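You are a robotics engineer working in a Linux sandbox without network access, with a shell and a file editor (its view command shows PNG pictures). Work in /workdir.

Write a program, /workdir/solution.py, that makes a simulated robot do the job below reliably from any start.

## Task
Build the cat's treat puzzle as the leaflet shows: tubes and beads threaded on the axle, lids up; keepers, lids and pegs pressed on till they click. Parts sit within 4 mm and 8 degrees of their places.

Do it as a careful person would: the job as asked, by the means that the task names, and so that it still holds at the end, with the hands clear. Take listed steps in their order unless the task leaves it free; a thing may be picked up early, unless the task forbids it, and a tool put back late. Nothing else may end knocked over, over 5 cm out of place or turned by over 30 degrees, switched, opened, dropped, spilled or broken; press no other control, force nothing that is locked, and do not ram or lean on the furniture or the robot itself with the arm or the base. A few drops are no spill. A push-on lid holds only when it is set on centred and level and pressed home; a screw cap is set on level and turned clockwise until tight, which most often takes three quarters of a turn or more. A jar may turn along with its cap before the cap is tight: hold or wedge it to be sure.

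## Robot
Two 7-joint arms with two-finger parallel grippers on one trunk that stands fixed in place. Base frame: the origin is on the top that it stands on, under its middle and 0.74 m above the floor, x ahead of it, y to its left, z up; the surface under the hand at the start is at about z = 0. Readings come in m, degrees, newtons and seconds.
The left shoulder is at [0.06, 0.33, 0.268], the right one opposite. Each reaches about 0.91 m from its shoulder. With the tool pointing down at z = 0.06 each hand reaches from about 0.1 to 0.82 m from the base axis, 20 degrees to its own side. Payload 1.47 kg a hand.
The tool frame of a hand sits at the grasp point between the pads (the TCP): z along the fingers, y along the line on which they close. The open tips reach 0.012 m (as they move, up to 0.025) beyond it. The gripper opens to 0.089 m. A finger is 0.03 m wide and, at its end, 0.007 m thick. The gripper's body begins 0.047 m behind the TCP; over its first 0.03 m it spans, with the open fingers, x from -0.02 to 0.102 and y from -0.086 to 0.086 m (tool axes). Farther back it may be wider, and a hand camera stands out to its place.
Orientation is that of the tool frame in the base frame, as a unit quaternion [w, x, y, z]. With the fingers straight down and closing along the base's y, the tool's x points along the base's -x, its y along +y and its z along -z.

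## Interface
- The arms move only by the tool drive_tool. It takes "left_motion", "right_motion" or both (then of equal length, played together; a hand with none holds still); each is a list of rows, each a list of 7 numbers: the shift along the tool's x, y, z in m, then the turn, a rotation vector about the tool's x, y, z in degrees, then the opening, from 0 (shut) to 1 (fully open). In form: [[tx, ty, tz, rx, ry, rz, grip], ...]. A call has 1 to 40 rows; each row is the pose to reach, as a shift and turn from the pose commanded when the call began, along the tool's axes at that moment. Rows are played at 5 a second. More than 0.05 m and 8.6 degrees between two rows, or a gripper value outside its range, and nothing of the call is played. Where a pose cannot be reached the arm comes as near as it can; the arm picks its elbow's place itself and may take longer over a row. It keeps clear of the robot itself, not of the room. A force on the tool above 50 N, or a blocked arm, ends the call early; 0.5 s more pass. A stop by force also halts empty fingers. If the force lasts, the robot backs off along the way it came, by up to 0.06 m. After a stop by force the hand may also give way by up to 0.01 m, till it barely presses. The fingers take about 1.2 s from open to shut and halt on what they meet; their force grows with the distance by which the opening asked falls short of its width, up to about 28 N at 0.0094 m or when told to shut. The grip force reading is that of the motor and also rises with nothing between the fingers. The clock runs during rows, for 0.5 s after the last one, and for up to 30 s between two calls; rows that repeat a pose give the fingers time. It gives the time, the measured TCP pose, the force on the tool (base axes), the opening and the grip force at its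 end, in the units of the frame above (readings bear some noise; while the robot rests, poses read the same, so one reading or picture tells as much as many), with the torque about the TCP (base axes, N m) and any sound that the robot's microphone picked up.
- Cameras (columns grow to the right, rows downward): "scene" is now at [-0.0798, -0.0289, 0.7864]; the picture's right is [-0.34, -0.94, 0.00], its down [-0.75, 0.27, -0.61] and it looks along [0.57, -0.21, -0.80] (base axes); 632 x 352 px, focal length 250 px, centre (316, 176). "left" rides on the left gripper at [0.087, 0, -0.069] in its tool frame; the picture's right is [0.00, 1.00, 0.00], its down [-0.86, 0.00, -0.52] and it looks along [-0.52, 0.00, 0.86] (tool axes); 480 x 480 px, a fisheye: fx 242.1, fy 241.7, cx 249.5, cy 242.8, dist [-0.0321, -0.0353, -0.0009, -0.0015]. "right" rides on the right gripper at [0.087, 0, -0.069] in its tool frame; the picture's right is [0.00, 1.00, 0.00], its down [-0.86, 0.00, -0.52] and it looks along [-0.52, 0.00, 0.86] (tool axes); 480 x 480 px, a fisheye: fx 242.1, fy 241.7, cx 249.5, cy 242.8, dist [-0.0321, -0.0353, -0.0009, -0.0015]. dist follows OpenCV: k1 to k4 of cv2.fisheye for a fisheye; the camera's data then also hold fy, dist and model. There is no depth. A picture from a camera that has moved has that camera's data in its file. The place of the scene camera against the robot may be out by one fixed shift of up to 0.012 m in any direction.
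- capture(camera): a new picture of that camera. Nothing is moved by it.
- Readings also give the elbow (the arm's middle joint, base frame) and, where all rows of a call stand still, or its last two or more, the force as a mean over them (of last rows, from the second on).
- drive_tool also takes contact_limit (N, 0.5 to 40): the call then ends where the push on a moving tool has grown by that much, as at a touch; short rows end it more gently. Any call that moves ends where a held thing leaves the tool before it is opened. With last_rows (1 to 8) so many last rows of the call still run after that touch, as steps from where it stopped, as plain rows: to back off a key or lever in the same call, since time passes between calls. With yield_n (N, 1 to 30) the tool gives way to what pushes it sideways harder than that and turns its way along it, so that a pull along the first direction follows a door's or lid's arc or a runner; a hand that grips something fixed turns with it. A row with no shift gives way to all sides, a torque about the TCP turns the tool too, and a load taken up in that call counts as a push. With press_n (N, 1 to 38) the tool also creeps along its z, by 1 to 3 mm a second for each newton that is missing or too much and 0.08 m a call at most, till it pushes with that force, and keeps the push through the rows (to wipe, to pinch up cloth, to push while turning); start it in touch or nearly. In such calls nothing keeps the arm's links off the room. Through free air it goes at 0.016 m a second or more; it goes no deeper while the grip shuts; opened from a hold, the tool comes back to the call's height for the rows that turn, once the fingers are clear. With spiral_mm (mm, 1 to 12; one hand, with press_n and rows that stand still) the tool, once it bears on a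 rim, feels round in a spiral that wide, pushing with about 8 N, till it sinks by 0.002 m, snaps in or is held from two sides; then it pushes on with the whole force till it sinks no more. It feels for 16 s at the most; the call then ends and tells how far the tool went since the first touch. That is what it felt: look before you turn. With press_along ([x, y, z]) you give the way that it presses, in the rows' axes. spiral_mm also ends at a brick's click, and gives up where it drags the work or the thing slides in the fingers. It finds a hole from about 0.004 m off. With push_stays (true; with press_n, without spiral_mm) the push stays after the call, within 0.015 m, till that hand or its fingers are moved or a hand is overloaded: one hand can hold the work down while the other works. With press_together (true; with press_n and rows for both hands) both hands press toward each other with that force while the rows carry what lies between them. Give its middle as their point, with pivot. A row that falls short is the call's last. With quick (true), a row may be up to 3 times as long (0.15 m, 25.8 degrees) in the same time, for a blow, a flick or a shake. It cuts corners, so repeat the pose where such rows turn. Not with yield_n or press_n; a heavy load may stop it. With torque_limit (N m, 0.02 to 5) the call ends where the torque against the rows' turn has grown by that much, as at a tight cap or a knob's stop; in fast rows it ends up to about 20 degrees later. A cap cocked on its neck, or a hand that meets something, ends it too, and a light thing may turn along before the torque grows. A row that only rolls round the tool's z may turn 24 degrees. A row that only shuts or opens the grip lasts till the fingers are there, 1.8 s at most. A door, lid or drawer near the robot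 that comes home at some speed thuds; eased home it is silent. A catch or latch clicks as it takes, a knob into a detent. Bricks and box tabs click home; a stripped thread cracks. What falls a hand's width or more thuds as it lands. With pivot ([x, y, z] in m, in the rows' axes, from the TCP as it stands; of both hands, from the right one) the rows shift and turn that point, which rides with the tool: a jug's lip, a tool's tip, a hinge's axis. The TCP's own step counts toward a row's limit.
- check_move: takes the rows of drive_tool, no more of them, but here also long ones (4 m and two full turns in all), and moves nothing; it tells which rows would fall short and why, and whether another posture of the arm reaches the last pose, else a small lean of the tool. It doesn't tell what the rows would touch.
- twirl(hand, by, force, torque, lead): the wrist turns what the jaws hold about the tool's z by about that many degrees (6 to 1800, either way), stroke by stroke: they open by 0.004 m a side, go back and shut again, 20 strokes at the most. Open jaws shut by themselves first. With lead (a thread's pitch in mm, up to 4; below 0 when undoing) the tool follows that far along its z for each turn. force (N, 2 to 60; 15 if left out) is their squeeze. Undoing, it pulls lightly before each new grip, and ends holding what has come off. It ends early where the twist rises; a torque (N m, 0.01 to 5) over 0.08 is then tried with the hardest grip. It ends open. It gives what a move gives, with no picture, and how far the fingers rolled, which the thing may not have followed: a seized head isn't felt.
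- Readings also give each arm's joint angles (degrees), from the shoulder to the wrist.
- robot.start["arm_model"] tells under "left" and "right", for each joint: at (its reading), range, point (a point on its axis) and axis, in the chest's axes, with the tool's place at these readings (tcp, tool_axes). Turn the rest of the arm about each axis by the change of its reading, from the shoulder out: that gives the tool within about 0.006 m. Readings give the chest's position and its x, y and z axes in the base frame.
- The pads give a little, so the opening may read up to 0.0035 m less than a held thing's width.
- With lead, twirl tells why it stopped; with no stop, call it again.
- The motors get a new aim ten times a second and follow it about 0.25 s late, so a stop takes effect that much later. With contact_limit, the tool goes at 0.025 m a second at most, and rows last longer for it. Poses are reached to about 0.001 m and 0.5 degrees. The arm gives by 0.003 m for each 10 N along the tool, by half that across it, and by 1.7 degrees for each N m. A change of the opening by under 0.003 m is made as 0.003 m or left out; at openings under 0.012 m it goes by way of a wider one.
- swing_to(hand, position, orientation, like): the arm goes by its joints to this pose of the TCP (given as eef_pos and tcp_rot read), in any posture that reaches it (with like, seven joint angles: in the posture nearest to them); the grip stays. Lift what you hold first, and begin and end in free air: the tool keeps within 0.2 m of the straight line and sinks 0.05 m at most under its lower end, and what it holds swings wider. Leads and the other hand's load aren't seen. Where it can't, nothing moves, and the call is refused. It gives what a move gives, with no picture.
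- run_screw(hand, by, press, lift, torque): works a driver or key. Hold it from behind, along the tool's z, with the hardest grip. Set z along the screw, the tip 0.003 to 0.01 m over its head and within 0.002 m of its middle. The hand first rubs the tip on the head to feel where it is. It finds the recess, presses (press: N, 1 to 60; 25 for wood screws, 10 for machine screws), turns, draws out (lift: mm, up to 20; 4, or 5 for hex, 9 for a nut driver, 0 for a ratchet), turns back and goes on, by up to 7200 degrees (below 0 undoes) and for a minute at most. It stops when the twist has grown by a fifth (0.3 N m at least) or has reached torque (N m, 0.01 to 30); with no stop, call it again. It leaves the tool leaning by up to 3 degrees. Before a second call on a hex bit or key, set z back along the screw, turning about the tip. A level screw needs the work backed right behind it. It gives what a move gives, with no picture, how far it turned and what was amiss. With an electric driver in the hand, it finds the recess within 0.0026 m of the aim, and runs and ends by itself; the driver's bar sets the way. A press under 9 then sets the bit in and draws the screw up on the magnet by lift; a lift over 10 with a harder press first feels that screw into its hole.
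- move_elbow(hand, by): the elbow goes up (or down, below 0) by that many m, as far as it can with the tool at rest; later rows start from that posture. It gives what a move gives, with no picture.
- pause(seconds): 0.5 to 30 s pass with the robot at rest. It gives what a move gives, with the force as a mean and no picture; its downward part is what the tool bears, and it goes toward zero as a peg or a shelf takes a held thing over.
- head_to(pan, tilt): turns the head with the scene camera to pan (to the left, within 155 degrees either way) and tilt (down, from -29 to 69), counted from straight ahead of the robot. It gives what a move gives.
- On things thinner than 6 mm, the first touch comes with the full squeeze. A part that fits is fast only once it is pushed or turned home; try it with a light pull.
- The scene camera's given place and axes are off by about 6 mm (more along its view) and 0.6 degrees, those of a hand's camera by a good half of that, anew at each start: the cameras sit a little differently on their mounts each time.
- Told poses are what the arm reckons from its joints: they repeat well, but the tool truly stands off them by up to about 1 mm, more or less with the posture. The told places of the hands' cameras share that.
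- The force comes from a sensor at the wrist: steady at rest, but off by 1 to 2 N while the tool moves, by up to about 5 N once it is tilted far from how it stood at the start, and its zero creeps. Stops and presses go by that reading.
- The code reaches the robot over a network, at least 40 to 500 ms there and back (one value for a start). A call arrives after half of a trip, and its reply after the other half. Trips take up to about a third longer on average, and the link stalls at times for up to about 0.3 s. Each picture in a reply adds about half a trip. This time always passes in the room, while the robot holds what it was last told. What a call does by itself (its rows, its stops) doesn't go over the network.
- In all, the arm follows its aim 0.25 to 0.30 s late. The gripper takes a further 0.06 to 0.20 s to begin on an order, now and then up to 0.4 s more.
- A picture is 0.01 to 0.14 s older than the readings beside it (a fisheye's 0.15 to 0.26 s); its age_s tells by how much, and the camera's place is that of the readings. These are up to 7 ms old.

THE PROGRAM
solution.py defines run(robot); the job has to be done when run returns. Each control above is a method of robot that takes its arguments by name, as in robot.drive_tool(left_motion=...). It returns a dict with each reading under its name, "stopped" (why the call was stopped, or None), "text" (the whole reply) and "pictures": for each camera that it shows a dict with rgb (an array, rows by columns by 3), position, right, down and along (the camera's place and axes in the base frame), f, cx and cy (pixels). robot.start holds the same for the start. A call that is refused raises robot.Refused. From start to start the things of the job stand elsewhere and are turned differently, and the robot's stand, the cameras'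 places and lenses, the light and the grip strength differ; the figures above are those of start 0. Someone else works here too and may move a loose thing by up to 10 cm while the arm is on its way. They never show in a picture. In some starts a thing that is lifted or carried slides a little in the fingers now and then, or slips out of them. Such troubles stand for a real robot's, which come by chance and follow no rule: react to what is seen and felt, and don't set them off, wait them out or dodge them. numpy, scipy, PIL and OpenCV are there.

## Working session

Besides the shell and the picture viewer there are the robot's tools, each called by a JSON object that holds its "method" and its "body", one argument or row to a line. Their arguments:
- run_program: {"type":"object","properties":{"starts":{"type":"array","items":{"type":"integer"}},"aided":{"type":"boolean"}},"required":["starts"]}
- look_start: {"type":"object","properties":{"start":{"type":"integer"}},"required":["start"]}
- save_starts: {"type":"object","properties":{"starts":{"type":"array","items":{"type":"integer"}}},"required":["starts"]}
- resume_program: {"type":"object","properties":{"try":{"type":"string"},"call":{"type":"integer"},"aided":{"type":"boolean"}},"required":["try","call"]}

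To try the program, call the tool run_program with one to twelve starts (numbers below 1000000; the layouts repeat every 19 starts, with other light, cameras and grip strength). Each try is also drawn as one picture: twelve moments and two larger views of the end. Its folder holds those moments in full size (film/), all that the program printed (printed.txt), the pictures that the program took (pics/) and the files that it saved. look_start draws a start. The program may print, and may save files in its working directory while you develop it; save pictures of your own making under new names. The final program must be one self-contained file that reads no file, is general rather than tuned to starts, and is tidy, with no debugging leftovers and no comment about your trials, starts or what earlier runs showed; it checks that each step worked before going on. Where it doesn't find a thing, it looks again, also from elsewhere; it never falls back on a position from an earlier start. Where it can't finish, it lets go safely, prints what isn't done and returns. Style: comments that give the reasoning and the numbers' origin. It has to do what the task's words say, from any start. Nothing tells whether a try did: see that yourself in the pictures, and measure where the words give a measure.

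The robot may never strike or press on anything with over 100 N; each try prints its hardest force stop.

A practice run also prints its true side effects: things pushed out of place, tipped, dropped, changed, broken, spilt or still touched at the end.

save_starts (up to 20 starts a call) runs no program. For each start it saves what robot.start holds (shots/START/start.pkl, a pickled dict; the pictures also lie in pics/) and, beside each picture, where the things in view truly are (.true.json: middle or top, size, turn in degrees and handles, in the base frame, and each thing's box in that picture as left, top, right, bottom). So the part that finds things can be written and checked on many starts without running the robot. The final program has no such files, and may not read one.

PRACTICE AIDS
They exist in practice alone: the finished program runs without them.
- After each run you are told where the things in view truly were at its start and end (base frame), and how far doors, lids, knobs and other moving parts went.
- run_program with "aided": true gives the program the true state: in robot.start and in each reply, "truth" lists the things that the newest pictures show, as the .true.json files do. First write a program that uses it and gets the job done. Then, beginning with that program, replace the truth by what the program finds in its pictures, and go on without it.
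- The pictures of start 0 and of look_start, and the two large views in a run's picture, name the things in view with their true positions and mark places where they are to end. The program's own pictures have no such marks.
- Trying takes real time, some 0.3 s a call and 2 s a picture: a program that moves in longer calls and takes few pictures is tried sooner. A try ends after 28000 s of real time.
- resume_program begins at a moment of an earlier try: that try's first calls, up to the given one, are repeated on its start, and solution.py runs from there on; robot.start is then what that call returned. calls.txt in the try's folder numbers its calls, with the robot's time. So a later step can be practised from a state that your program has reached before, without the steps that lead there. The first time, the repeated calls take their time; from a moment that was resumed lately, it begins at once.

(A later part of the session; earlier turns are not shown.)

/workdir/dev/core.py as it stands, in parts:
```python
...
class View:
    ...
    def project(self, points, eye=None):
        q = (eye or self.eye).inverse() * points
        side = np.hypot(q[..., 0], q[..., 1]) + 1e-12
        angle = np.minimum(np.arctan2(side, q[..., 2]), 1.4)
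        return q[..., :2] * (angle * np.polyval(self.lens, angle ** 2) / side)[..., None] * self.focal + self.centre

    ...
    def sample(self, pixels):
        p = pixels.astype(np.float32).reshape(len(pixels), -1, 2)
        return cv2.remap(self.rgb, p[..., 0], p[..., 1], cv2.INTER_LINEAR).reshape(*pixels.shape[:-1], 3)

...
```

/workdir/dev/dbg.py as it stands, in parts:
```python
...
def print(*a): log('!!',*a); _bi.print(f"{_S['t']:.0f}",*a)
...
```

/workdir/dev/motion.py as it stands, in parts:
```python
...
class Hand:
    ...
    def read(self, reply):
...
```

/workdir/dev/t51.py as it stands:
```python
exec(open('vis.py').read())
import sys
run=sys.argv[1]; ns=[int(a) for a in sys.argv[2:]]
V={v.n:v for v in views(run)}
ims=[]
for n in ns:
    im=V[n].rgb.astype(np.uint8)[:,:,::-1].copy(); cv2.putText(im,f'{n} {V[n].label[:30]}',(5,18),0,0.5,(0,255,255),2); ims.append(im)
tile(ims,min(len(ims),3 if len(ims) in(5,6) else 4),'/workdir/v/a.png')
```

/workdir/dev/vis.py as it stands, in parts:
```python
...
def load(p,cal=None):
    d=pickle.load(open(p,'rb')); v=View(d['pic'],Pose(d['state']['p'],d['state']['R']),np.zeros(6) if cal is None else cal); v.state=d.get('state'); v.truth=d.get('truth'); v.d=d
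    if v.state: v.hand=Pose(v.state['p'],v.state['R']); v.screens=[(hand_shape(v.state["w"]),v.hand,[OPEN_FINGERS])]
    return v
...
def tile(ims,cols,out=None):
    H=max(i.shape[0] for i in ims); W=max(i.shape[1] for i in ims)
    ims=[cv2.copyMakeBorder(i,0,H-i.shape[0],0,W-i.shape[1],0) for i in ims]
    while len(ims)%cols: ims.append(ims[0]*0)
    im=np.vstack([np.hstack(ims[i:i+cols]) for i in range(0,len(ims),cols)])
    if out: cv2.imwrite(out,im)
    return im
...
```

View /workdir/v/a.png

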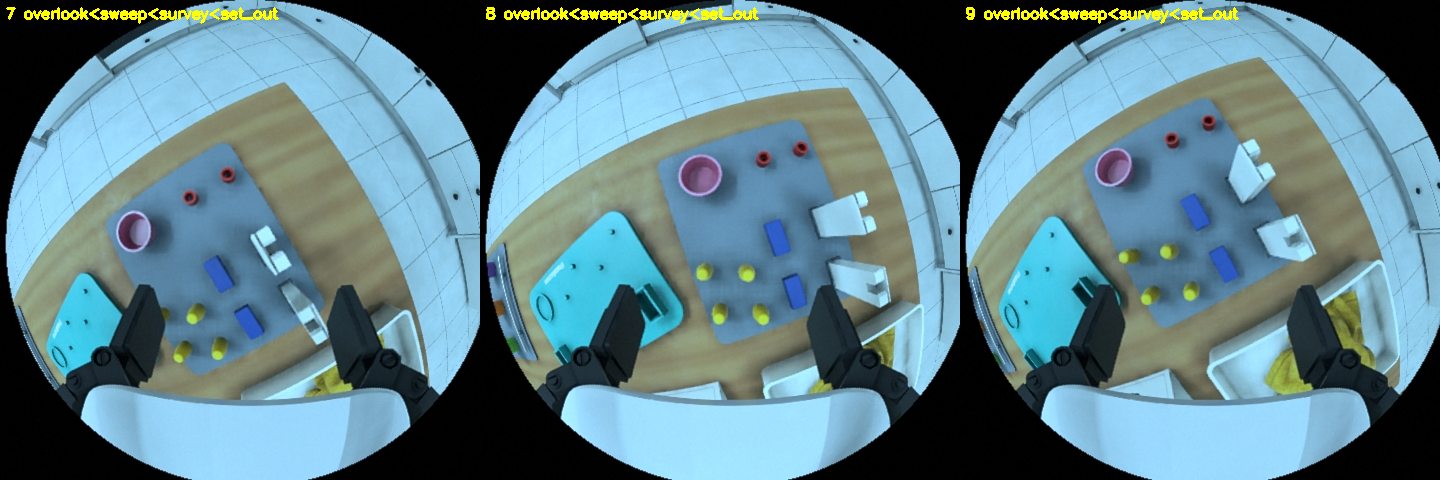

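```bash
cd /workdir/dev; cat > t84.py <<'E'
exec(open('vis.py').read())
seen=set()
for d in sorted(glob.glob('/workdir/runs/0[23][0-9]_start*'))[::-1]:
    run=d.split('/')[-1]; s=run.split('start')[1]
    if s in seen or not glob.glob(d+'/ck03*') or not glob.glob(d+'/v008.pkl'): continue
    seen.add(s); out=run
    for side in ('right','left'):
        B=[];first=None;extra=''
        for p in sorted(glob.glob(d+'/v*.pkl'))[:60]:
            D=pickle.load(open(p,'rb'))
            if D['side']!=side: continue
            c=np.median(D['pic']['rgb'][425:465,200:290].reshape(-1,3),0); B.append(c)
            if D['label'].startswith('overlook<sweep') and not extra and D.get('truth'):
                v=load(p,D['mount'].copy())
                T=[t for t in v.truth if t['name']==('maze peg' if side=='right' else 'tube lid')]
                if T:
                    k=np.median([v.sample(v.project(np.array([t['centre']])+(0,0,0.015 if side=='right' else 0.006)))[0] for t in T],0)
                    extra=f" {'peg' if side=='right' else 'lid'} {k.round().astype(int)}"
        if B:
            B=np.array(B); r=B[:,0]/B[:,1]; b=B[:,2]/B[:,1]
            out+=f" | {side[0]} g {B[:,1].min():.0f}-{B[:,1].max():.0f} r {r[0]:.2f} ({r.min():.2f}-{r.max():.2f}) b {b[0]:.2f} ({b.min():.2f}-{b.max():.2f})"+extra
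    print(out)
E
python t84.py
```

```text
038_start43 | r g 74-183 r 1.01 (1.01-1.26) b 0.96 (0.80-0.96) peg [233 205  50] | l g 161-210 r 1.06 (1.05-1.09) b 0.96 (0.94-0.97) lid [244 234 225]
038_start42 | r g 140-243 r 1.01 (1.00-1.07) b 0.96 (0.89-0.97) peg [226 204  52] | l g 174-243 r 0.99 (0.98-1.03) b 0.98 (0.94-1.00) lid [245 248 245]
038_start41 | r g 80-219 r 0.99 (0.99-1.19) b 0.98 (0.85-0.98) peg [217 194  50] | l g 137-203 r 1.02 (1.00-1.05) b 0.98 (0.96-0.99) lid [222 219 212]
038_start40 | r g 123-255 r 1.00 (0.99-1.20) b 1.00 (0.83-1.00) peg [255 237  61] | l g 152-222 r 1.05 (1.04-1.11) b 0.94 (0.91-0.95) lid [246 236 223]
038_start39 | r g 168-255 r 0.71 (0.70-0.79) b 1.14 (1.00-1.18) peg [172 221  73]
038_start37 | r g 95-199 r 1.03 (0.99-1.29) b 0.95 (0.80-0.97) peg [214 186  48] | l g 144-204 r 0.98 (0.97-1.01) b 0.99 (0.97-0.99) lid [201 205 201]
036_start38 | r g 140-229 r 1.01 (1.01-1.09) b 0.98 (0.92-0.98) peg [243 217  56] | l g 158-226 r 1.00 (0.99-1.01) b 0.98 (0.97-0.98) lid [250 252 244]
036_start36 | r g 119-234 r 0.98 (0.98-1.21) b 1.00 (0.86-1.01) peg [238 221  62] | l g 152-207 r 0.98 (0.97-0.99) b 1.01 (1.00-1.02) lid [223 228 227]
036_start35 | r g 96-216 r 1.05 (1.03-1.28) b 0.96 (0.83-0.96) peg [234 203  53] | l g 167-234 r 1.02 (1.00-1.06) b 0.99 (0.97-0.99) lid [238 234 230]
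036_start34 | r g 98-238 r 1.00 (1.00-1.20) b 1.00 (0.86-1.00) peg [237 213  58] | l g 153-223 r 1.04 (1.03-1.08) b 0.95 (0.93-0.96) lid [248 242 229]
036_start33 | r g 100-215 r 0.99 (0.99-1.20) b 1.01 (0.86-1.02) peg [203 176  50] | l g 163-233 r 0.99 (0.98-1.01) b 1.00 (0.98-1.01) lid [231 234 230]
027_start32 | r g 90-231 r 0.99 (0.99-1.21) b 0.98 (0.84-0.99) peg [240 217  58] | l g 175-255 r 0.99 (0.97-1.02) b 1.00 (0.97-1.01) lid [243 248 246]
027_start31 | r g 101-233 r 0.99 (0.98-1.18) b 1.02 (0.92-1.05) peg [225 208  67] | l g 164-228 r 0.98 (0.97-0.99) b 1.04 (1.02-1.05) lid [222 226 227]
027_start30 | r g 93-208 r 0.98 (0.98-1.20) b 1.00 (0.86-1.01) peg [217 203  57] | l g 152-206 r 0.99 (0.99-1.02) b 0.96 (0.95-0.97) lid [213 213 201]
027_start29 | r g 77-187 r 0.99 (0.98-1.19) b 1.02 (0.90-1.05) peg [203 182  49] | l g 135-197 r 0.96 (0.95-0.98) b 1.03 (1.02-1.05) lid [194 202 202]
027_start28 | r g 95-228 r 1.00 (1.00-1.23) b 0.96 (0.80-0.97) peg [239 220  58] | l g 155-209 r 0.99 (0.99-1.02) b 0.97 (0.95-0.97) lid [214 214 206]
027_start27 | r g 100-214 r 0.98 (0.97-1.17) b 1.00 (0.88-1.01) peg [208 196  56] | l g 160-225 r 0.99 (0.97-1.02) b 1.00 (0.98-1.00) lid [223 227 224]
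025_start26 | r g 88-210 r 0.99 (0.99-1.24) b 1.02 (0.88-1.02) | l g 160-241 r 0.92 (0.92-0.95) b 1.05 (1.04-1.06)
025_start20 | r g 133-255 r 1.00 (0.96-1.14) b 1.00 (0.90-1.03) | l g 171-250 r 1.02 (1.01-1.03) b 1.00 (0.99-1.01)
025_start19 | r g 93-216 r 1.02 (1.02-1.26) b 0.95 (0.81-0.96) | l g 127-192 r 0.98 (0.97-0.99) b 1.00 (0.98-1.00)
025_start16 | r g 93-211 r 1.03 (1.03-1.24) b 0.96 (0.81-0.96) | l g 158-215 r 0.99 (0.99-1.02) b 1.02 (0.99-1.02)
024_start25 | r g 101-222 r 0.98 (0.98-1.23) b 0.99 (0.84-1.00) | l g 150-224 r 1.02 (1.01-1.07) b 0.98 (0.96-0.98)
024_start24 | r g 95-235 r 1.00 (1.00-1.31) b 0.99 (0.81-0.99) | l g 184-255 r 1.00 (0.98-1.03) b 0.97 (0.93-1.00)
024_start22 | r g 96-222 r 1.05 (1.05-1.32) b 0.93 (0.78-0.94) | l g 175-231 r 0.97 (0.95-0.99) b 1.00 (0.98-1.00)
022_start21 | r g 80-211 r 1.00 (0.99-1.26) b 0.97 (0.80-0.97) | l g 133-219 r 1.04 (1.02-1.11) b 0.96 (0.90-0.97)
022_start11 | r g 94-215 r 0.99 (0.99-1.20) b 1.01 (0.87-1.01) | l g 167-222 r 1.02 (1.01-1.04) b 0.98 (0.96-0.98)
```

{"method": "save_starts", "body": {
  "starts": [100,101,102,103,104,105,106,107,108,109,110,111,112,113,114,115,116,117,118,119]
}}

```text
shots/100: start.pkl, pics/000_scene.true.json, pics/000_right.true.json, pics/000_left.true.json
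shots/101: start.pkl, pics/000_scene.true.json, pics/000_right.true.json, pics/000_left.true.json
shots/102: start.pkl, pics/000_scene.true.json, pics/000_right.true.json, pics/000_left.true.json
shots/103: start.pkl, pics/000_scene.true.json, pics/000_right.true.json, pics/000_left.true.json
shots/104: start.pkl, pics/000_scene.true.json, pics/000_right.true.json, pics/000_left.true.json
shots/105: start.pkl, pics/000_scene.true.json, pics/000_right.true.json, pics/000_left.true.json
shots/106: start.pkl, pics/000_scene.true.json, pics/000_right.true.json, pics/000_left.true.json
shots/107: start.pkl, pics/000_scene.true.json, pics/000_right.true.json, pics/000_left.true.json
shots/108: start.pkl, pics/000_scene.true.json, pics/000_right.true.json, pics/000_left.true.json
shots/109: start.pkl, pics/000_scene.true.json, pics/000_right.true.json, pics/000_left.true.json
shots/110: start.pkl, pics/000_scene.true.json, pics/000_right.true.json, pics/000_left.true.json
shots/111: start.pkl, pics/000_scene.true.json, pics/000_right.true.json, pics/000_left.true.json
shots/112: start.pkl, pics/000_scene.true.json, pics/000_right.true.json, pics/000_left.true.json
shots/113: start.pkl, pics/000_scene.true.json, pics/000_right.true.json, pics/000_left.true.json
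shots/114: start.pkl, pics/000_scene.true.json, pics/000_right.true.json, pics/000_left.true.json
shots/115: start.pkl, pics/000_scene.true.json, pics/000_right.true.json, pics/000_left.true.json
shots/116: start.pkl, pics/000_scene.true.json, pics/000_right.true.json, pics/000_left.true.json
shots/117: start.pkl, pics/000_scene.true.json, pics/000_right.true.json, pics/000_left.true.json
shots/118: start.pkl, pics/000_scene.true.json, pics/000_right.true.json, pics/000_left.true.json
shots/119: start.pkl, pics/000_scene.true.json, pics/000_right.true.json, pics/000_left.true.json
```

```bash
cd /workdir/dev; ./lg 038_start42 95 140 'pic|load|STOP|HEARD|!!|grip|touch|truth up|ident|find' 30 170; python t51.py 038_start42 $(grep -E 'pic [0-9]+ .*examine' ../runs/038_start42/log.txt | head -2 | awk '{print $4}')
```

```text
c96 pic 24 r fit_upright
c96 truth upright [0.525, -0.636, 0.102] yaw -92.0 tilt 0
c96 load upright slid [0. 0. 0.] refit [0.6 0.1 -0. ] m 1.00 vs truth [0.4 -0.3 0.1 0.4]
c99 pic 25 r carry_over<lower<fit_upright
c99 truth upright [0.533, -0.103, 0.132] yaw -104.0 tilt 0
c99 load upright slid [0. 0. -2.] refit [1.4 -0.3 0.6] m 0.95 vs truth [0.7 -0.2 0. 0.2]
c101 STOP row 19 (right hand): touch mu None drive<touch<lower<fit_upright
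c101 touch lower<fit_upright short 12.2 [534.6 -103.2 122.9] F [-0.3 -0.1 0.3]
c102 grip 0.030 w 0.03 F [0. 0. -0.1] J [47 19 -23 113 9 50 32]
c105 pic 26 r confirm<fit_upright
c105 truth upright [0.533, -0.103, 0.079] yaw -103.0 tilt 0
c110 pic 27 r pocket_side<fit_upright
c110 pick right upright w 16 room 57.0 heading -2 lean 0 tips z 83.0 snags 0 [0. 0. 100.]
c113 pic 28 r pick<take_by<fit_upright
c115 touch close_on<pick<take_by< short 0.1 [445.3 -634.8 108.1] F [0. 0. -0.2]
c116 grip 0.000 w 0.016 F [0. 0.3 0. ] J [-5 16 -35 122 12 46 -46]
c119 pic 29 r fit_upright
c119 truth upright [0.445, -0.634, 0.102] yaw 89.0 tilt 0
c119 load upright slid [0. 0. 0.] refit [0.1 0.4 -0.2] m 1.00 vs truth [1.3 -0.8 0.1 -0.1]
c120 STOP row 14 (right hand): the held thing left the tool; the comm None drive<follow<carry<travel<carry_over<lower<fit_upright
c120 !! fit_upright: the upright slipped out of the fingers
c124 pic 30 r overlook<sweep<track_down<find_again<stand_up<fit_upright
c124 truth upright [0.572, -0.407, 0.015] yaw 76.0 tilt 90
c127 pic 31 r overlook<sweep<track_down<find_again<stand_up<fit_upright
c127 find upright
c127 find upright#1 0.86 t69 z8 tilt 90 [1.7 -0.5 0.1 -89.2] 0.48 t48 z43 tilt 90 [-243.2 22.8 41.6 33.3] 0.44 t0 z0 tilt 90 [-249.6 121.9 5. 12.5]
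c127 find upright#2 0.87 t20 z7 tilt 90 [1.8 -0.6 -0.3 -89.3] 0.45 t0 z8 tilt 90 [-260.6 24. 1. 12.5]
c127 identified upright#2 [574.5 -404.9 7.2] -13 tilt 20
c131 pic 32 r overlook<examine<track_down<find_again<stand_up<fit_upright
c135 pic 33 r overlook<examine<track_down<find_again<stand_up<fit_upright
... 6 more
```

View /workdir/v/a.png

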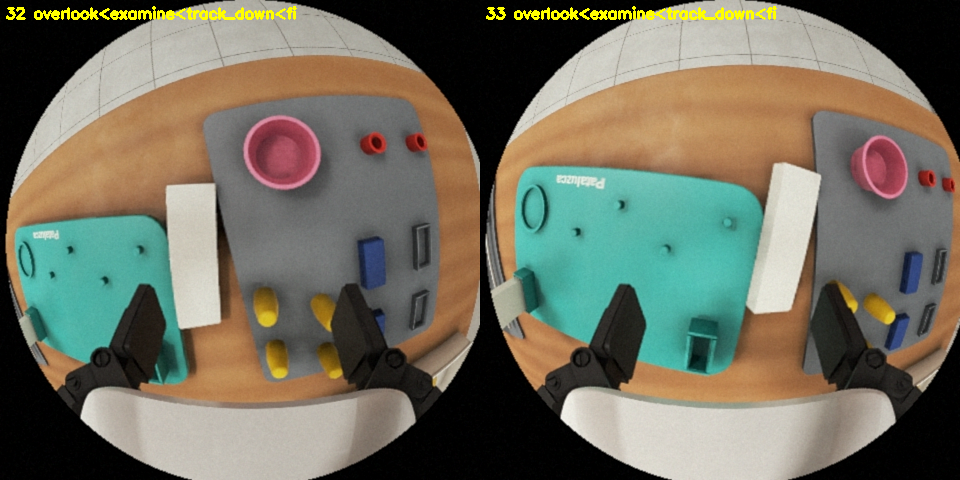

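```bash
cd /workdir/dev; ./lg 038_start43 0 2000 'STEP 1[67]'; c=$(grep 'STEP 16' ../runs/038_start43/log.txt | awk '{print substr($2,2)}'); ./lg 038_start43 $c $((c+45)) 'pic|load|STOP|HEARD|!!|grip|touch|truth (axle|green)|ident|find|fit' 36 170
```

```text
c397 STEP 16 hang_axle
c1140 STEP 17 retire
c397 pick right threaded axle w 40 room 73.8 heading 101 lean 0 tips z 36.1 snags 0 [0. 0. 60.]
c403 pic 59 r pick<take_by<take<hang_axle
c403 fit check threaded axle d [0.4 0.3 0. ] [0. 0. 0.3] m 0.84 vs truth [-0.4 0. -0. -0.2]
c405 touch close_on<pick<take_by< short 0.1 [321.6 259.4 60.1] F [0.8 0.1 0.2]
c406 grip 0.000 w 0.04 F [0.5 0. 0.4] J [52 47 20 80 -17 57 -25]
c407 STOP row 17 (right hand): touch mu None drive<follow<carry<travel<carry_over<hang_axle
c409 pic 60 r carry<travel<carry_over<hang_axle
c409 truth axle [0.545, 0.013, 0.072] yaw -81.0 tilt 14
c409 truth green treat tube [0.545, 0.015, 0.052] yaw 99.0 tilt 1
c409 load threaded axle slid [-0.8 3.8 -30.1] refit [-0.4 2.1 0.9] m 0.41 vs truth [-0.8 -1.1 -0.7 1.8]
c413 pic 61 r carry_over<hang_axle
c413 truth axle [0.517, -0.245, 0.225] yaw -75.0 tilt 13
c413 truth green treat tube [0.516, -0.244, 0.206] yaw 105.0 tilt 1
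c413 load threaded axle slid [0. 0. 0.] refit [-0.4 1.6 0.7] m 0.41 vs truth [0.4 -1.2 -1.4 1.8]
c413 fit check_base base d [-0. -1. 0.] [0. 0. 0.1] m 0.79 vs truth [-1.1 0.7 -0.5 0.2]
c416 pic 62 r carry_over<lower<hang_axle
c416 truth axle [0.516, -0.245, 0.178] yaw -74.0 tilt 14
c416 truth green treat tube [0.516, -0.245, 0.159] yaw 106.0 tilt 1
c416 load threaded axle slid [0. 0. 0.] refit [-0.5 1.1 0.4] m 0.41 vs truth [0.1 -0.9 -1.3 1.2]
c416 fit check_base base d [0.2 -0.1 0. ] [0. 0. -0.1] m 0.92 vs truth [-0.9 0.6 -0.5 0.1]
c418 STOP row 16 (right hand): touch mu None drive<touch<lower<hang_axle
c418 touch lower<hang_axle short 16.4 [516.7 -246.2 161.1] F [0. -0.1 -0.7]
c420 pic 63 r lower<hang_axle
c420 truth axle [0.517, -0.245, 0.136] yaw -73.0 tilt 13
c420 truth green treat tube [0.516, -0.243, 0.116] yaw 106.0 tilt 4
c420 load threaded axle slid [0. 0. 0.] refit [-2.5 8.4 2. ] m 0.68 tilt 4 vs truth [0.7 -2.7 -1.4 1.4]
c426 grip 0.054 w 0.0536 F [0.5 0.1 0.2] J [1 4 11 124 -3 52 -94]
c429 pic 64 r confirm<hang_axle
c429 truth axle [0.517, -0.246, 0.135] yaw -73.0 tilt 7
c429 fit check_base base d [0.4 0.1 0. ] [0. 0. 0.] m 0.99 vs truth [-0.5 0.7 -0.5 0.1]
c429 fit check threaded axle d [0.3 -2.3 0. ] [0. 0. 0.3] m 0.33 tilt 5 vs truth [1.1 -5.3 -10.9 1.4]
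c429 !! hang_axle: the threaded axle doesn't sit in its place
c435 pic 65 r overlook<sweep<track_down<find_again<stand_up<take<hang_axle
c438 pic 66 r overlook<sweep<track_down<find_again<stand_up<take<hang_axle
c438 find threaded axle
c438 identified False [516.7 -246. 60.1] 107 tilt 0
... 1 more
```

```bash
cd /workdir/dev; c=$(grep 'STEP 16' ../runs/038_start37/log.txt | awk '{print substr($2,2)}'); ./lg 038_start37 $c $((c+400)) 'STEP|load|HEARD|left the|!!|touch [a-z]+<|truth (axle \[|green|upright)|ident|spot' 60 150
```

```text
c420 STEP 16 hang_axle
c432 truth axle [0.362, 0.21, 0.065] yaw -80.0 tilt 11
c432 truth green treat tube [0.362, 0.211, 0.044] yaw 101.0 tilt 0
c432 load threaded axle slid [0.4 0. -31.8] refit [0.1 -0.5 0.2] m 0.40 vs truth [0.5 -1.6 -0.4 -0.9]
c435 truth axle [0.476, -0.237, 0.224] yaw -94.0 tilt 18
c435 truth green treat tube [0.476, -0.237, 0.205] yaw 86.0 tilt 0
c435 load threaded axle slid [0. 0. 0.] refit [0.1 2. 0.7] m 0.54 vs truth [0.4 -1.1 -1.2 -0.9]
c438 truth upright [0.486, -0.122, 0.079] yaw -95.0 tilt 2
c438 truth axle [0.477, -0.235, 0.179] yaw -94.0 tilt 23
c438 truth green treat tube [0.477, -0.23, 0.16] yaw 86.0 tilt 13
c438 spot right threaded axle [530.6 126.1 8. ] 20 heading 20 for
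c438 !! hang_axle: the threaded axle hangs askew in the fingers
c447 truth axle [0.53, 0.126, 0.071] yaw -159.0 tilt 18
c447 truth green treat tube [0.531, 0.126, 0.052] yaw 21.0 tilt 0
c450 identified threaded axle [532.5 127.3 8. ] 21 tilt 0
c458 identified False [532.5 127.3 8. ] 21 tilt 0
c464 identified False [532.5 127.3 8. ] 21 tilt 0
c470 identified False [532.5 127.3 8. ] 21 tilt 0
c477 identified False [532.5 127.3 8. ] 21 tilt 0
c483 identified False [532.5 127.3 8. ] 21 tilt 0
c489 identified False [532.5 127.3 8. ] 21 tilt 0
c497 identified False [532.5 127.3 8. ] 21 tilt 0
c504 identified False [532.5 127.3 8. ] 21 tilt 0
c510 identified False [532.5 127.3 8. ] 21 tilt 0
c516 identified False [532.5 127.3 8. ] 21 tilt 0
c522 identified False [532.5 127.3 8. ] 21 tilt 0
c529 identified threaded axle [532.2 127.3 8. ] 21 tilt 0
c537 identified False [532.2 127.3 8. ] 21 tilt 0
c537 !! hang_axle: not found: threaded axle
c544 identified threaded axle [532.7 127.5 8. ] 21 tilt 0
c552 identified threaded axle [532. 127.1 8. ] 21 tilt 0
c565 load threaded axle slid [0. 0. 0.] refit [-0.1 -0.6 0.6] m 0.37 vs truth [0.2 0.3 0.1 0.5]
c568 truth axle [0.477, -0.239, 0.178] yaw -95.0 tilt 18
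c568 truth green treat tube [0.477, -0.238, 0.159] yaw 85.0 tilt 0
c568 load threaded axle slid [0. 0. 0.] refit [-0.2 -0.3 0.5] m 0.37 vs truth [0.4 0.3 -0.5 0.2]
c570 touch lower<hang_axle short 22.3 [477.5 -237.2 136.8] F [-0.1 -0.5 -2. ]
c572 truth axle [0.477, -0.24, 0.14] yaw -95.0 tilt 18
c572 truth green treat tube [0.477, -0.238, 0.12] yaw 85.0 tilt 1
c572 load threaded axle slid [0. 0. 0.] refit [-0.1 1.4 0.7] m 0.41 vs truth [0.6 0.6 0.4 0.2]
c581 touch lower<hang_axle short 7.6 [479.1 -238.3 122.1] F [-0.8 -0.7 -1.2]
c585 truth axle [0.477, -0.24, 0.125] yaw -95.0 tilt 19
c585 truth green treat tube [0.477, -0.239, 0.104] yaw 85.0 tilt 1
c585 STEP 17 space_tubes
c602 truth axle [0.477, -0.24, 0.125] yaw -94.0 tilt 22
c602 STEP 18 fit_keeper
c613 load keeper slid [0. 0. 0.] refit [0.1 -1.2 -3.9] m 0.86 vs truth [0.8 0.5 2.7 0. ]
c615 touch lower<click_home<fit_k short 10.2 [468. -353.9 165.3] F [-0.7 -0.4 0.1]
c617 load keeper slid [0. 0. 0.] refit [0.1 -0.8 -3.7] m 0.87 vs truth [0.3 0.5 2.8 0.2]
c620 touch lower<click_home<fit_k short 15.6 [469.1 -353.2 170.7] F [-0.9 0. 0.1]
c622 load keeper slid [0. 0. 0.] refit [-0. -1.1 -4. ] m 0.87 vs truth [0.2 0.2 3.4 -0.5]
c625 touch lower<click_home<fit_k short 10.3 [469. -352. 165.4] F [-0.8 -0.3 0.1]
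c627 load keeper slid [0. 0. 0.] refit [0.1 -0.9 -3.8] m 0.87 vs truth [0.1 0.4 2.8 -0.5]
c630 touch lower<click_home<fit_k short 10.5 [467.8 -352.1 165.6] F [-0.8 -0.3 0.2]
c632 load keeper slid [0. 0. 0.] refit [0.1 -0.9 -3.8] m 0.90 vs truth [0. 0.7 3.2 0.1]
c635 touch lower<click_home<fit_k short 15.2 [467.1 -353. 170.3] F [-0.7 0.1 -1.1]
c637 load keeper slid [0. 0. 0.] refit [0.1 -1.1 -3.9] m 0.86 vs truth [0.5 0.5 3.1 -0.5]
c640 touch lower<click_home<fit_k short 15.5 [466.9 -354.8 170.6] F [-1. -0.3 -0.2]
c642 load keeper slid [0. 0. 0.] refit [0. -1.1 -3.9] m 0.88 vs truth [0. 0.7 3.1 -0.5]
c645 touch lower<click_home<fit_k short 16.0 [469.2 -354.6 171.1] F [-0.6 -0.1 -0.5]
c647 load keeper slid [0. 0. 0.] refit [0.1 -1.1 -3.9] m 0.92 vs truth [0.2 0.8 2.5 -0.5]
... 25 more
```

```bash
cd /workdir/dev; python t51.py 038_start43 59 60 61 62 63 64
```

```text
(no output)
```

View /workdir/v/a.png

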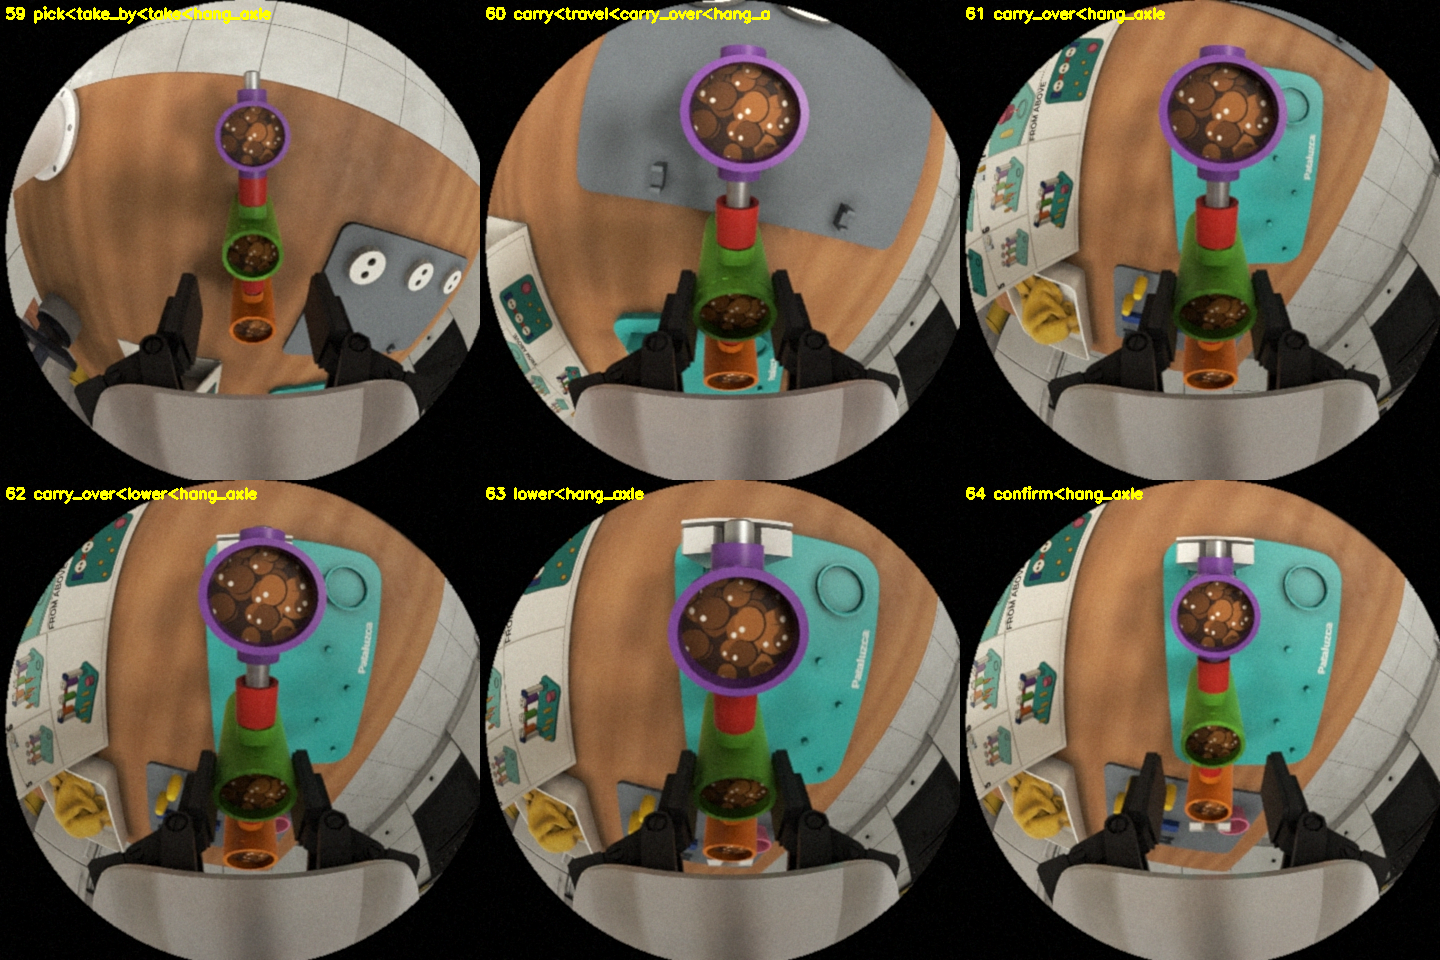

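```bash
cd /workdir/dev; ./lg 038_start37 646 860 'STEP|HEARD|left the|!!|pic.*(pick|examine)|pick |grip|touch [a-z_]+<|truth (axle|green|upright|cat)|ident|spot' 62 150
```

```text
c648 !! fit_keeper: the keeper doesn't go in
c652 touch set_down<put_back short 53.1 [445.2 -564.8 35.9] F [-0.6 -0.2 0.3]
c653 grip 0.065 w 0.0651 F [-0.5 -0.6 -0.6] J [-19 16 -12 133 7 31 -126]
c661 identified keeper [445.6 -564.6 8. ] 90 tilt 0
c665 pic 118 r overlook<examine<track_down<find_again<stand_up<take<fit_kee
c669 pic 119 r overlook<examine<track_down<find_again<stand_up<take<fit_kee
c669 identified keeper [445.6 -564.9 8. ] 90 tilt 0
c669 pick right keeper w 47 room 9.5 heading 90 lean 0 tips z 9.5 snags 818 [0. 0. 24.5]
c674 pic 120 r pick<take_by<take<fit_keeper
c676 touch close_on<pick<take_by< short 0.3 [445. -564.6 32.8] F [-1. -0.2 -0.6]
c677 grip 0.000 w 0.0469 F [-0.7 0. -0.9] J [-19 17 -12 133 6 31 -126]
c680 truth axle keeper [0.467, -0.353, 0.181] yaw 86.0 tilt 0
c682 touch lower<click_home<fit_k short 7.0 [468.1 -352.2 162.1] F [-1. -0.3 -0.1]
c692 HEARD snap drive<steer<press<click_home<fit_keeper
c694 grip 0.061 w 0.0607 F [-0.7 -0.4 0.1] J [-4 -7 1 136 0 50 -89]
c695 STEP 19 fit_keeper
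c695 pick right keeper w 47 room 26.2 heading 90 lean 0 tips z 9.5 snags 0 [0. 0. 24.5]
c699 pic 122 r pick<take_by<take<fit_keeper
c699 truth axle keeper [0.46, -0.567, 0.016] yaw 91.0 tilt 0
c699 !! fit_keeper: the keeper is not where it seemed to be, or out of reach
c707 identified keeper [460.9 -566.5 8. ] 91 tilt 0
c711 pic 125 r overlook<examine<track_down<find_again<stand_up<take<fit_kee
c715 pic 126 r overlook<examine<track_down<find_again<stand_up<take<fit_kee
c715 identified keeper [460.6 -566.9 8. ] 91 tilt 0
c715 pick right keeper w 47 room 19.2 heading 91 lean 0 tips z 9.5 snags 944 [0. 0. 24.5]
c720 pic 127 r pick<take_by<take<fit_keeper
c722 touch close_on<pick<take_by< short 0.3 [460.6 -566.7 32.8] F [-0.9 -0.2 -0.7]
c723 grip 0.000 w 0.0469 F [-0.3 0. -0.5] J [-11 20 -19 129 12 33 -130]
c724 STOP row 17 (right hand): the held thing left the tool; the comm None drive<follow<carry<travel<carry_over<lower<click_home<fit_ke
c724 !! fit_keeper: the keeper slipped out of the fingers
c729 truth axle keeper [0.596, -0.327, 0.023] yaw -98.0 tilt 180
c732 identified keeper [596.7 -327.3 15. ] 82 tilt 0
c736 pic 130 r overlook<examine<track_down<find_again<stand_up<take<fit_kee
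c740 pic 131 r overlook<examine<track_down<find_again<stand_up<take<fit_kee
c740 identified keeper [596.2 -327. 15. ] 82 tilt 0
c740 pick right keeper#9 w 47 room 4.7 heading -98 lean 30 tips z 16.5 snags 736 [-2.1 -14.6 28.9]
c745 pic 132 r pick<take_by<stand_up<take<fit_keeper
c747 touch close_on<pick<take_by< short -0.4 [593.5 -341.1 43.6] F [0.6 -0.1 -1.1]
c748 grip 0.000 w 0.0469 F [0.2 0.1 -0.6] J [4 31 -17 110 50 54 52]
c748 spot right keeper#2 [635.8 -585. 8. ] 20 heading 20 for
c752 touch set_down<stand_up<take short 49.5 [617.2 -591.9 34.4] F [0.3 -0.1 -0.7]
c753 grip 0.065 w 0.0651 F [0.4 0.1 -1.3] J [-30 39 -9 111 104 52 -143]
c754 pick right keeper#2 w 47 room 8.1 heading 20 lean 0 tips z 9.5 snags 0 [0. 0. 24.5]
c758 pic 133 r pick<take_by<stand_up<take<fit_keeper
c758 truth axle keeper [0.637, -0.585, 0.019] yaw -65.0 tilt 90
c760 touch close_on<pick<take_by< short -0.1 [636.4 -584.8 32.4] F [-0.1 0. -1.6]
c761 grip 0.000 w 0.0469 F [0. -0.3 -1.1] J [-7 47 -23 85 22 52 -57]
c761 spot right keeper#2 [635.8 -585. 8. ] -100 heading -100 for right
c765 STOP row 5 (right hand): the held thing left the tool; the comma None drive<touch<set_down<take_by<stand_up<take<fit_keeper
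c765 !! fit_keeper: the keeper slipped out of the fingers
c770 truth axle keeper [0.635, -0.556, 0.016] yaw 69.0 tilt 0
c773 identified keeper [635.6 -555.9 8. ] -112 tilt 0
c777 pic 136 r overlook<examine<track_down<find_again<stand_up<take<fit_kee
c781 pic 137 r overlook<examine<track_down<find_again<stand_up<take<fit_kee
c781 identified keeper [635.6 -555.9 8. ] -111 tilt 0
c781 pick right keeper w 47 room 10.2 heading 69 lean 0 tips z 9.5 snags 1022 [0. 0. 24.5]
c786 pic 138 r pick<take_by<take<fit_keeper
c788 touch close_on<pick<take_by< short -0.0 [635.3 -555.4 32.5] F [0. 0. -0.9]
c789 grip 0.000 w 0.0469 F [-0.7 0.2 -0.8] J [-22 42 1 90 -1 48 -90]
c793 truth axle keeper [0.486, -0.122, 0.181] yaw 85.0 tilt 0
c795 touch lower<click_home<fit_k short 6.9 [487. -122.1 161.7] F [-0.4 -0.5 -0.6]
c806 HEARD snap drive<steer<press<click_home<fit_keeper
... 23 more
```

```bash
cd /workdir/dev; ./lg 038_start37 900 1119 'STEP|thud|left the|!!|pick |STOP.*carry|truth (axle \[|green|upright|cat|maze)|ident|spot' 45 150
```

```text
c900 STEP 23 fit_peg
c900 pick right peg w 21 room 3.3 heading 0 lean 0 tips z 9.5 snags 0 [0. 0. 26.5]
c923 STEP 24 fit_peg
c923 pick right peg w 21 room 3.1 heading 0 lean 0 tips z 9.5 snags 0 [0. 0. 26.5]
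c927 truth maze peg [0.584, -0.368, 0.038] yaw 85.0 tilt 1
c931 STOP row 15 (right hand): the held thing left the tool; the comm None drive<follow<carry<travel<carry_over<lower<click_home<fit_pe
c931 !! fit_peg: the peg slipped out of the fingers
c935 truth maze peg [0.558, -0.385, 0.024] yaw -1.0 tilt 96
c938 identified peg#1 [558.5 -384.3 15. ] -79 tilt 0
c946 identified peg#1 [558.2 -384.4 15. ] -78 tilt 0
c946 pick right peg#M w 45 room 4.9 heading -165 lean 0 tips z 16.5 snags 676 [0. 0. 24.8]
c955 spot right peg#M [495.2 -509. 8. ] 100 heading -80 for
c956 STOP row 3 (right hand): touch muc None drive<follow<carry<travel<set_down<clear_out<take_by<stand_u
c958 truth cat puzzle base [0.524, -0.244, 0.021] yaw 84.0 tilt 0
c958 truth upright [0.46, -0.353, 0.079] yaw 84.0 tilt 2
c958 truth axle [0.472, -0.24, 0.125] yaw -97.0 tilt 21
c958 truth green treat tube [0.472, -0.238, 0.104] yaw 83.0 tilt 0
c958 truth maze peg [0.515, -0.362, 0.057] yaw 1.0 tilt 95
c958 truth maze peg [0.578, -0.371, 0.038] yaw 84.0 tilt 1
c959 STOP row 1 (right hand): touch muc None drive<follow<carry<travel<set_down<clear_out<take_by<stand_u
c961 truth cat puzzle base [0.521, -0.245, 0.021] yaw 83.0 tilt 0
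c961 truth upright [0.456, -0.353, 0.08] yaw 83.0 tilt 2
c961 truth green treat tube [0.47, -0.236, 0.104] yaw 82.0 tilt 1
c961 truth maze peg [0.508, -0.359, 0.069] yaw 1.0 tilt 95
c961 truth maze peg [0.574, -0.372, 0.038] yaw 83.0 tilt 1
c962 STOP row 1 (right hand): touch muc None drive<follow<carry<travel<set_down<clear_out<take_by<stand_u
c964 truth axle [0.469, -0.239, 0.125] yaw -98.0 tilt 22
c964 truth maze peg [0.507, -0.358, 0.072] yaw 1.0 tilt 95
c965 HEARD thud drive<follow<carry<travel<set_down<clear_out<take_by<stand_u
c973 truth upright [0.389, -0.404, 0.014] yaw 177.0 tilt 92
c973 truth axle [0.364, -0.189, 0.034] yaw -107.0 tilt 15
c973 truth green treat tube [0.381, -0.199, 0.029] yaw 72.0 tilt 77
c973 truth maze peg [0.496, -0.509, 0.017] yaw 89.0 tilt 96
c977 identified peg#1 [497. -508.7 8. ] 9 tilt 0
c977 !! fit_peg: the peg had to be moved first
c978 pick right peg#1 w 21 room 5.2 heading 9 lean 0 tips z 9.5 snags 1058 [0. 0. 26.5]
c985 spot right peg#1 [525.6 -564.5 8. ] -20 heading -20 for right
c989 pick right peg#1 w 21 room 15.6 heading -20 lean 30 tips z 9.5 snags 0 [4.7 -1.7 30.6]
c993 truth maze peg [0.526, -0.565, 0.017] yaw 57.0 tilt 96
c996 spot right peg [495.2 -509. 8. ] 80 heading 80 for
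c1006 truth upright [0.422, -0.409, 0.01] yaw -19.0 tilt 88
c1006 truth axle [0.363, -0.197, 0.032] yaw -94.0 tilt 28
c1006 truth green treat tube [0.382, -0.203, 0.028] yaw 86.0 tilt 77
c1010 identified peg [495.2 -509.3 8. ] 0 tilt 0
c1010 pick right peg w 21 room 3.5 heading 0 lean 0 tips z 9.5 snags 1111 [0. 0. 26.5]
... 17 more
```

{"method": "save_starts", "body": {
  "starts": [120,121,122,123,124,125,126,127,128,129,130,131,132,133,134,135,136,137,138,139]
}}

```text
shots/120: start.pkl, pics/000_scene.true.json, pics/000_right.true.json, pics/000_left.true.json
shots/121: start.pkl, pics/000_scene.true.json, pics/000_right.true.json, pics/000_left.true.json
shots/122: start.pkl, pics/000_scene.true.json, pics/000_right.true.json, pics/000_left.true.json
shots/123: start.pkl, pics/000_scene.true.json, pics/000_right.true.json, pics/000_left.true.json
shots/124: start.pkl, pics/000_scene.true.json, pics/000_right.true.json, pics/000_left.true.json
shots/125: start.pkl, pics/000_scene.true.json, pics/000_right.true.json, pics/000_left.true.json
shots/126: start.pkl, pics/000_scene.true.json, pics/000_right.true.json, pics/000_left.true.json
shots/127: start.pkl, pics/000_scene.true.json, pics/000_right.true.json, pics/000_left.true.json
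shots/128: start.pkl, pics/000_scene.true.json, pics/000_right.true.json, pics/000_left.true.json
shots/129: start.pkl, pics/000_scene.true.json, pics/000_right.true.json, pics/000_left.true.json
shots/130: start.pkl, pics/000_scene.true.json, pics/000_right.true.json, pics/000_left.true.json
shots/131: start.pkl, pics/000_scene.true.json, pics/000_right.true.json, pics/000_left.true.json
shots/132: start.pkl, pics/000_scene.true.json, pics/000_right.true.json, pics/000_left.true.json
shots/133: start.pkl, pics/000_scene.true.json, pics/000_right.true.json, pics/000_left.true.json
shots/134: start.pkl, pics/000_scene.true.json, pics/000_right.true.json, pics/000_left.true.json
shots/135: start.pkl, pics/000_scene.true.json, pics/000_right.true.json, pics/000_left.true.json
shots/136: start.pkl, pics/000_scene.true.json, pics/000_right.true.json, pics/000_left.true.json
shots/137: start.pkl, pics/000_scene.true.json, pics/000_right.true.json, pics/000_left.true.json
shots/138: start.pkl, pics/000_scene.true.json, pics/000_right.true.json, pics/000_left.true.json
shots/139: start.pkl, pics/000_scene.true.json, pics/000_right.true.json, pics/000_left.true.json
```

{"method": "save_starts", "body": {
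  "starts": [140,141,142,143,144,145,146,147,148,149,150,151,152,153,154,155,156,157,158,39]
}}

```text
shots/140: start.pkl, pics/000_scene.true.json, pics/000_right.true.json, pics/000_left.true.json
shots/141: start.pkl, pics/000_scene.true.json, pics/000_right.true.json, pics/000_left.true.json
shots/142: start.pkl, pics/000_scene.true.json, pics/000_right.true.json, pics/000_left.true.json
shots/143: start.pkl, pics/000_scene.true.json, pics/000_right.true.json, pics/000_left.true.json
shots/144: start.pkl, pics/000_scene.true.json, pics/000_right.true.json, pics/000_left.true.json
shots/145: start.pkl, pics/000_scene.true.json, pics/000_right.true.json, pics/000_left.true.json
shots/146: start.pkl, pics/000_scene.true.json, pics/000_right.true.json, pics/000_left.true.json
shots/147: start.pkl, pics/000_scene.true.json, pics/000_right.true.json, pics/000_left.true.json
shots/148: start.pkl, pics/000_scene.true.json, pics/000_right.true.json, pics/000_left.true.json
shots/149: start.pkl, pics/000_scene.true.json, pics/000_right.true.json, pics/000_left.true.json
shots/150: start.pkl, pics/000_scene.true.json, pics/000_right.true.json, pics/000_left.true.json
shots/151: start.pkl, pics/000_scene.true.json, pics/000_right.true.json, pics/000_left.true.json
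shots/152: start.pkl, pics/000_scene.true.json, pics/000_right.true.json, pics/000_left.true.json
shots/153: start.pkl, pics/000_scene.true.json, pics/000_right.true.json, pics/000_left.true.json
shots/154: start.pkl, pics/000_scene.true.json, pics/000_right.true.json, pics/000_left.true.json
shots/155: start.pkl, pics/000_scene.true.json, pics/000_right.true.json, pics/000_left.true.json
shots/156: start.pkl, pics/000_scene.true.json, pics/000_right.true.json, pics/000_left.true.json
shots/157: start.pkl, pics/000_scene.true.json, pics/000_right.true.json, pics/000_left.true.json
shots/158: start.pkl, pics/000_scene.true.json, pics/000_right.true.json, pics/000_left.true.json
shots/39: start.pkl, pics/000_scene.true.json, pics/000_right.true.json, pics/000_left.true.json
```

```bash
cd /workdir/dev; cat > t85.py <<'E'
exec(open('vis.py').read())
rows=[]
for d in sorted(glob.glob('/workdir/shots/*'),key=lambda d:int(d.split('/')[-1])):
    s=pickle.load(open(d+'/start.pkl','rb'))
    for side in ('right','left'):
        rgb=s['pictures'][side]['rgb'].astype(np.float32)
        body=rgb[425:465,200:290]; c=np.median(body.reshape(-1,3),0)
        noise=(body-cv2.GaussianBlur(body,(0,0),2)).std()
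        g=rgb[...,1]; col=g[380:425,225:255].mean(1); 
        sharp=np.abs(np.diff(col)).max()/max(np.ptp(col),1)
        lum=rgb[100:380,100:380].mean()
        rows.append((d.split('/')[-1]+side[0],c[1],c[0]/c[1],c[2]/c[1],noise,sharp,lum))
A=np.array([r[1:] for r in rows]); print(len(rows))
for k,n in enumerate(['body g','r/g','b/g','noise','sharp','lum']):
    o=np.argsort(A[:,k]); print(n,np.round(np.percentile(A[:,k],[10,50,90]),2),'low',[(rows[i][0],round(float(A[i,k]),2)) for i in o[:4]],'high',[(rows[i][0],round(float(A[i,k]),2)) for i in o[-4:]])
s=pickle.load(open('/workdir/shots/39/start.pkl','rb')); print(s['arm_model']['right']['range'])
E
python t85.py
```

```text
198
body g [125.4 147.5 169.3] low [('121r', 105.0), ('21r', 110.0), ('29l', 111.0), ('111l', 112.0)] high [('139r', 186.0), ('150r', 199.0), ('135r', 203.0), ('20r', 205.0)]
r/g [0.98 1.03 1.09] low [('110r', 0.72), ('39r', 0.73), ('111r', 0.92), ('132r', 0.94)] high [('145l', 1.12), ('6l', 1.12), ('145r', 1.13), ('6r', 1.16)]
b/g [0.91 0.96 1.02] low [('144l', 0.87), ('145l', 0.89), ('147r', 0.89), ('21r', 0.89)] high [('121r', 1.05), ('132r', 1.05), ('39r', 1.14), ('110r', 1.14)]
noise [0.76 1.24 2.27] low [('153r', 0.64), ('6l', 0.65), ('32l', 0.66), ('29r', 0.66)] high [('145l', 7.24), ('13l', 8.06), ('13r', 9.6), ('142r', 11.2)]
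sharp [0.34 0.49 0.71] low [('145l', 0.22), ('153r', 0.25), ('135r', 0.26), ('146r', 0.27)] high [('35l', 0.83), ('102l', 0.86), ('33l', 0.88), ('5l', 0.96)]
lum [106.45 122.26 142.16] low [('121r', 87.85), ('19l', 96.68), ('10l', 96.9), ('29l', 98.34)] high [('150l', 150.36), ('133l', 151.44), ('150r', 161.14), ('20r', 166.57)]
[[-175.0, 175.0], [-116.0, 118.0], [-175.0, 175.0], [-3.0, 181.0], [-175.0, 175.0], [-95.0, 178.0], [-175.0, 175.0]]
```

```bash
cd /workdir/dev; cat > t86.py <<'E'
exec(open('vis.py').read())
import sys
ims=[]
for a in sys.argv[1:]:
    s=pickle.load(open(f'/workdir/shots/{a[:-1]}/start.pkl','rb'))
    im=s['pictures'][{'r':'right','l':'left'}[a[-1]]]['rgb'][:,:,::-1].copy(); cv2.putText(im,a,(5,18),0,0.6,(0,255,255),2); ims.append(im)
tile(ims,4,'/workdir/v/a.png')
E
python t86.py 110r 142r 145l 121r 150r 153r 135r 146r
```

```text
(no output)
```

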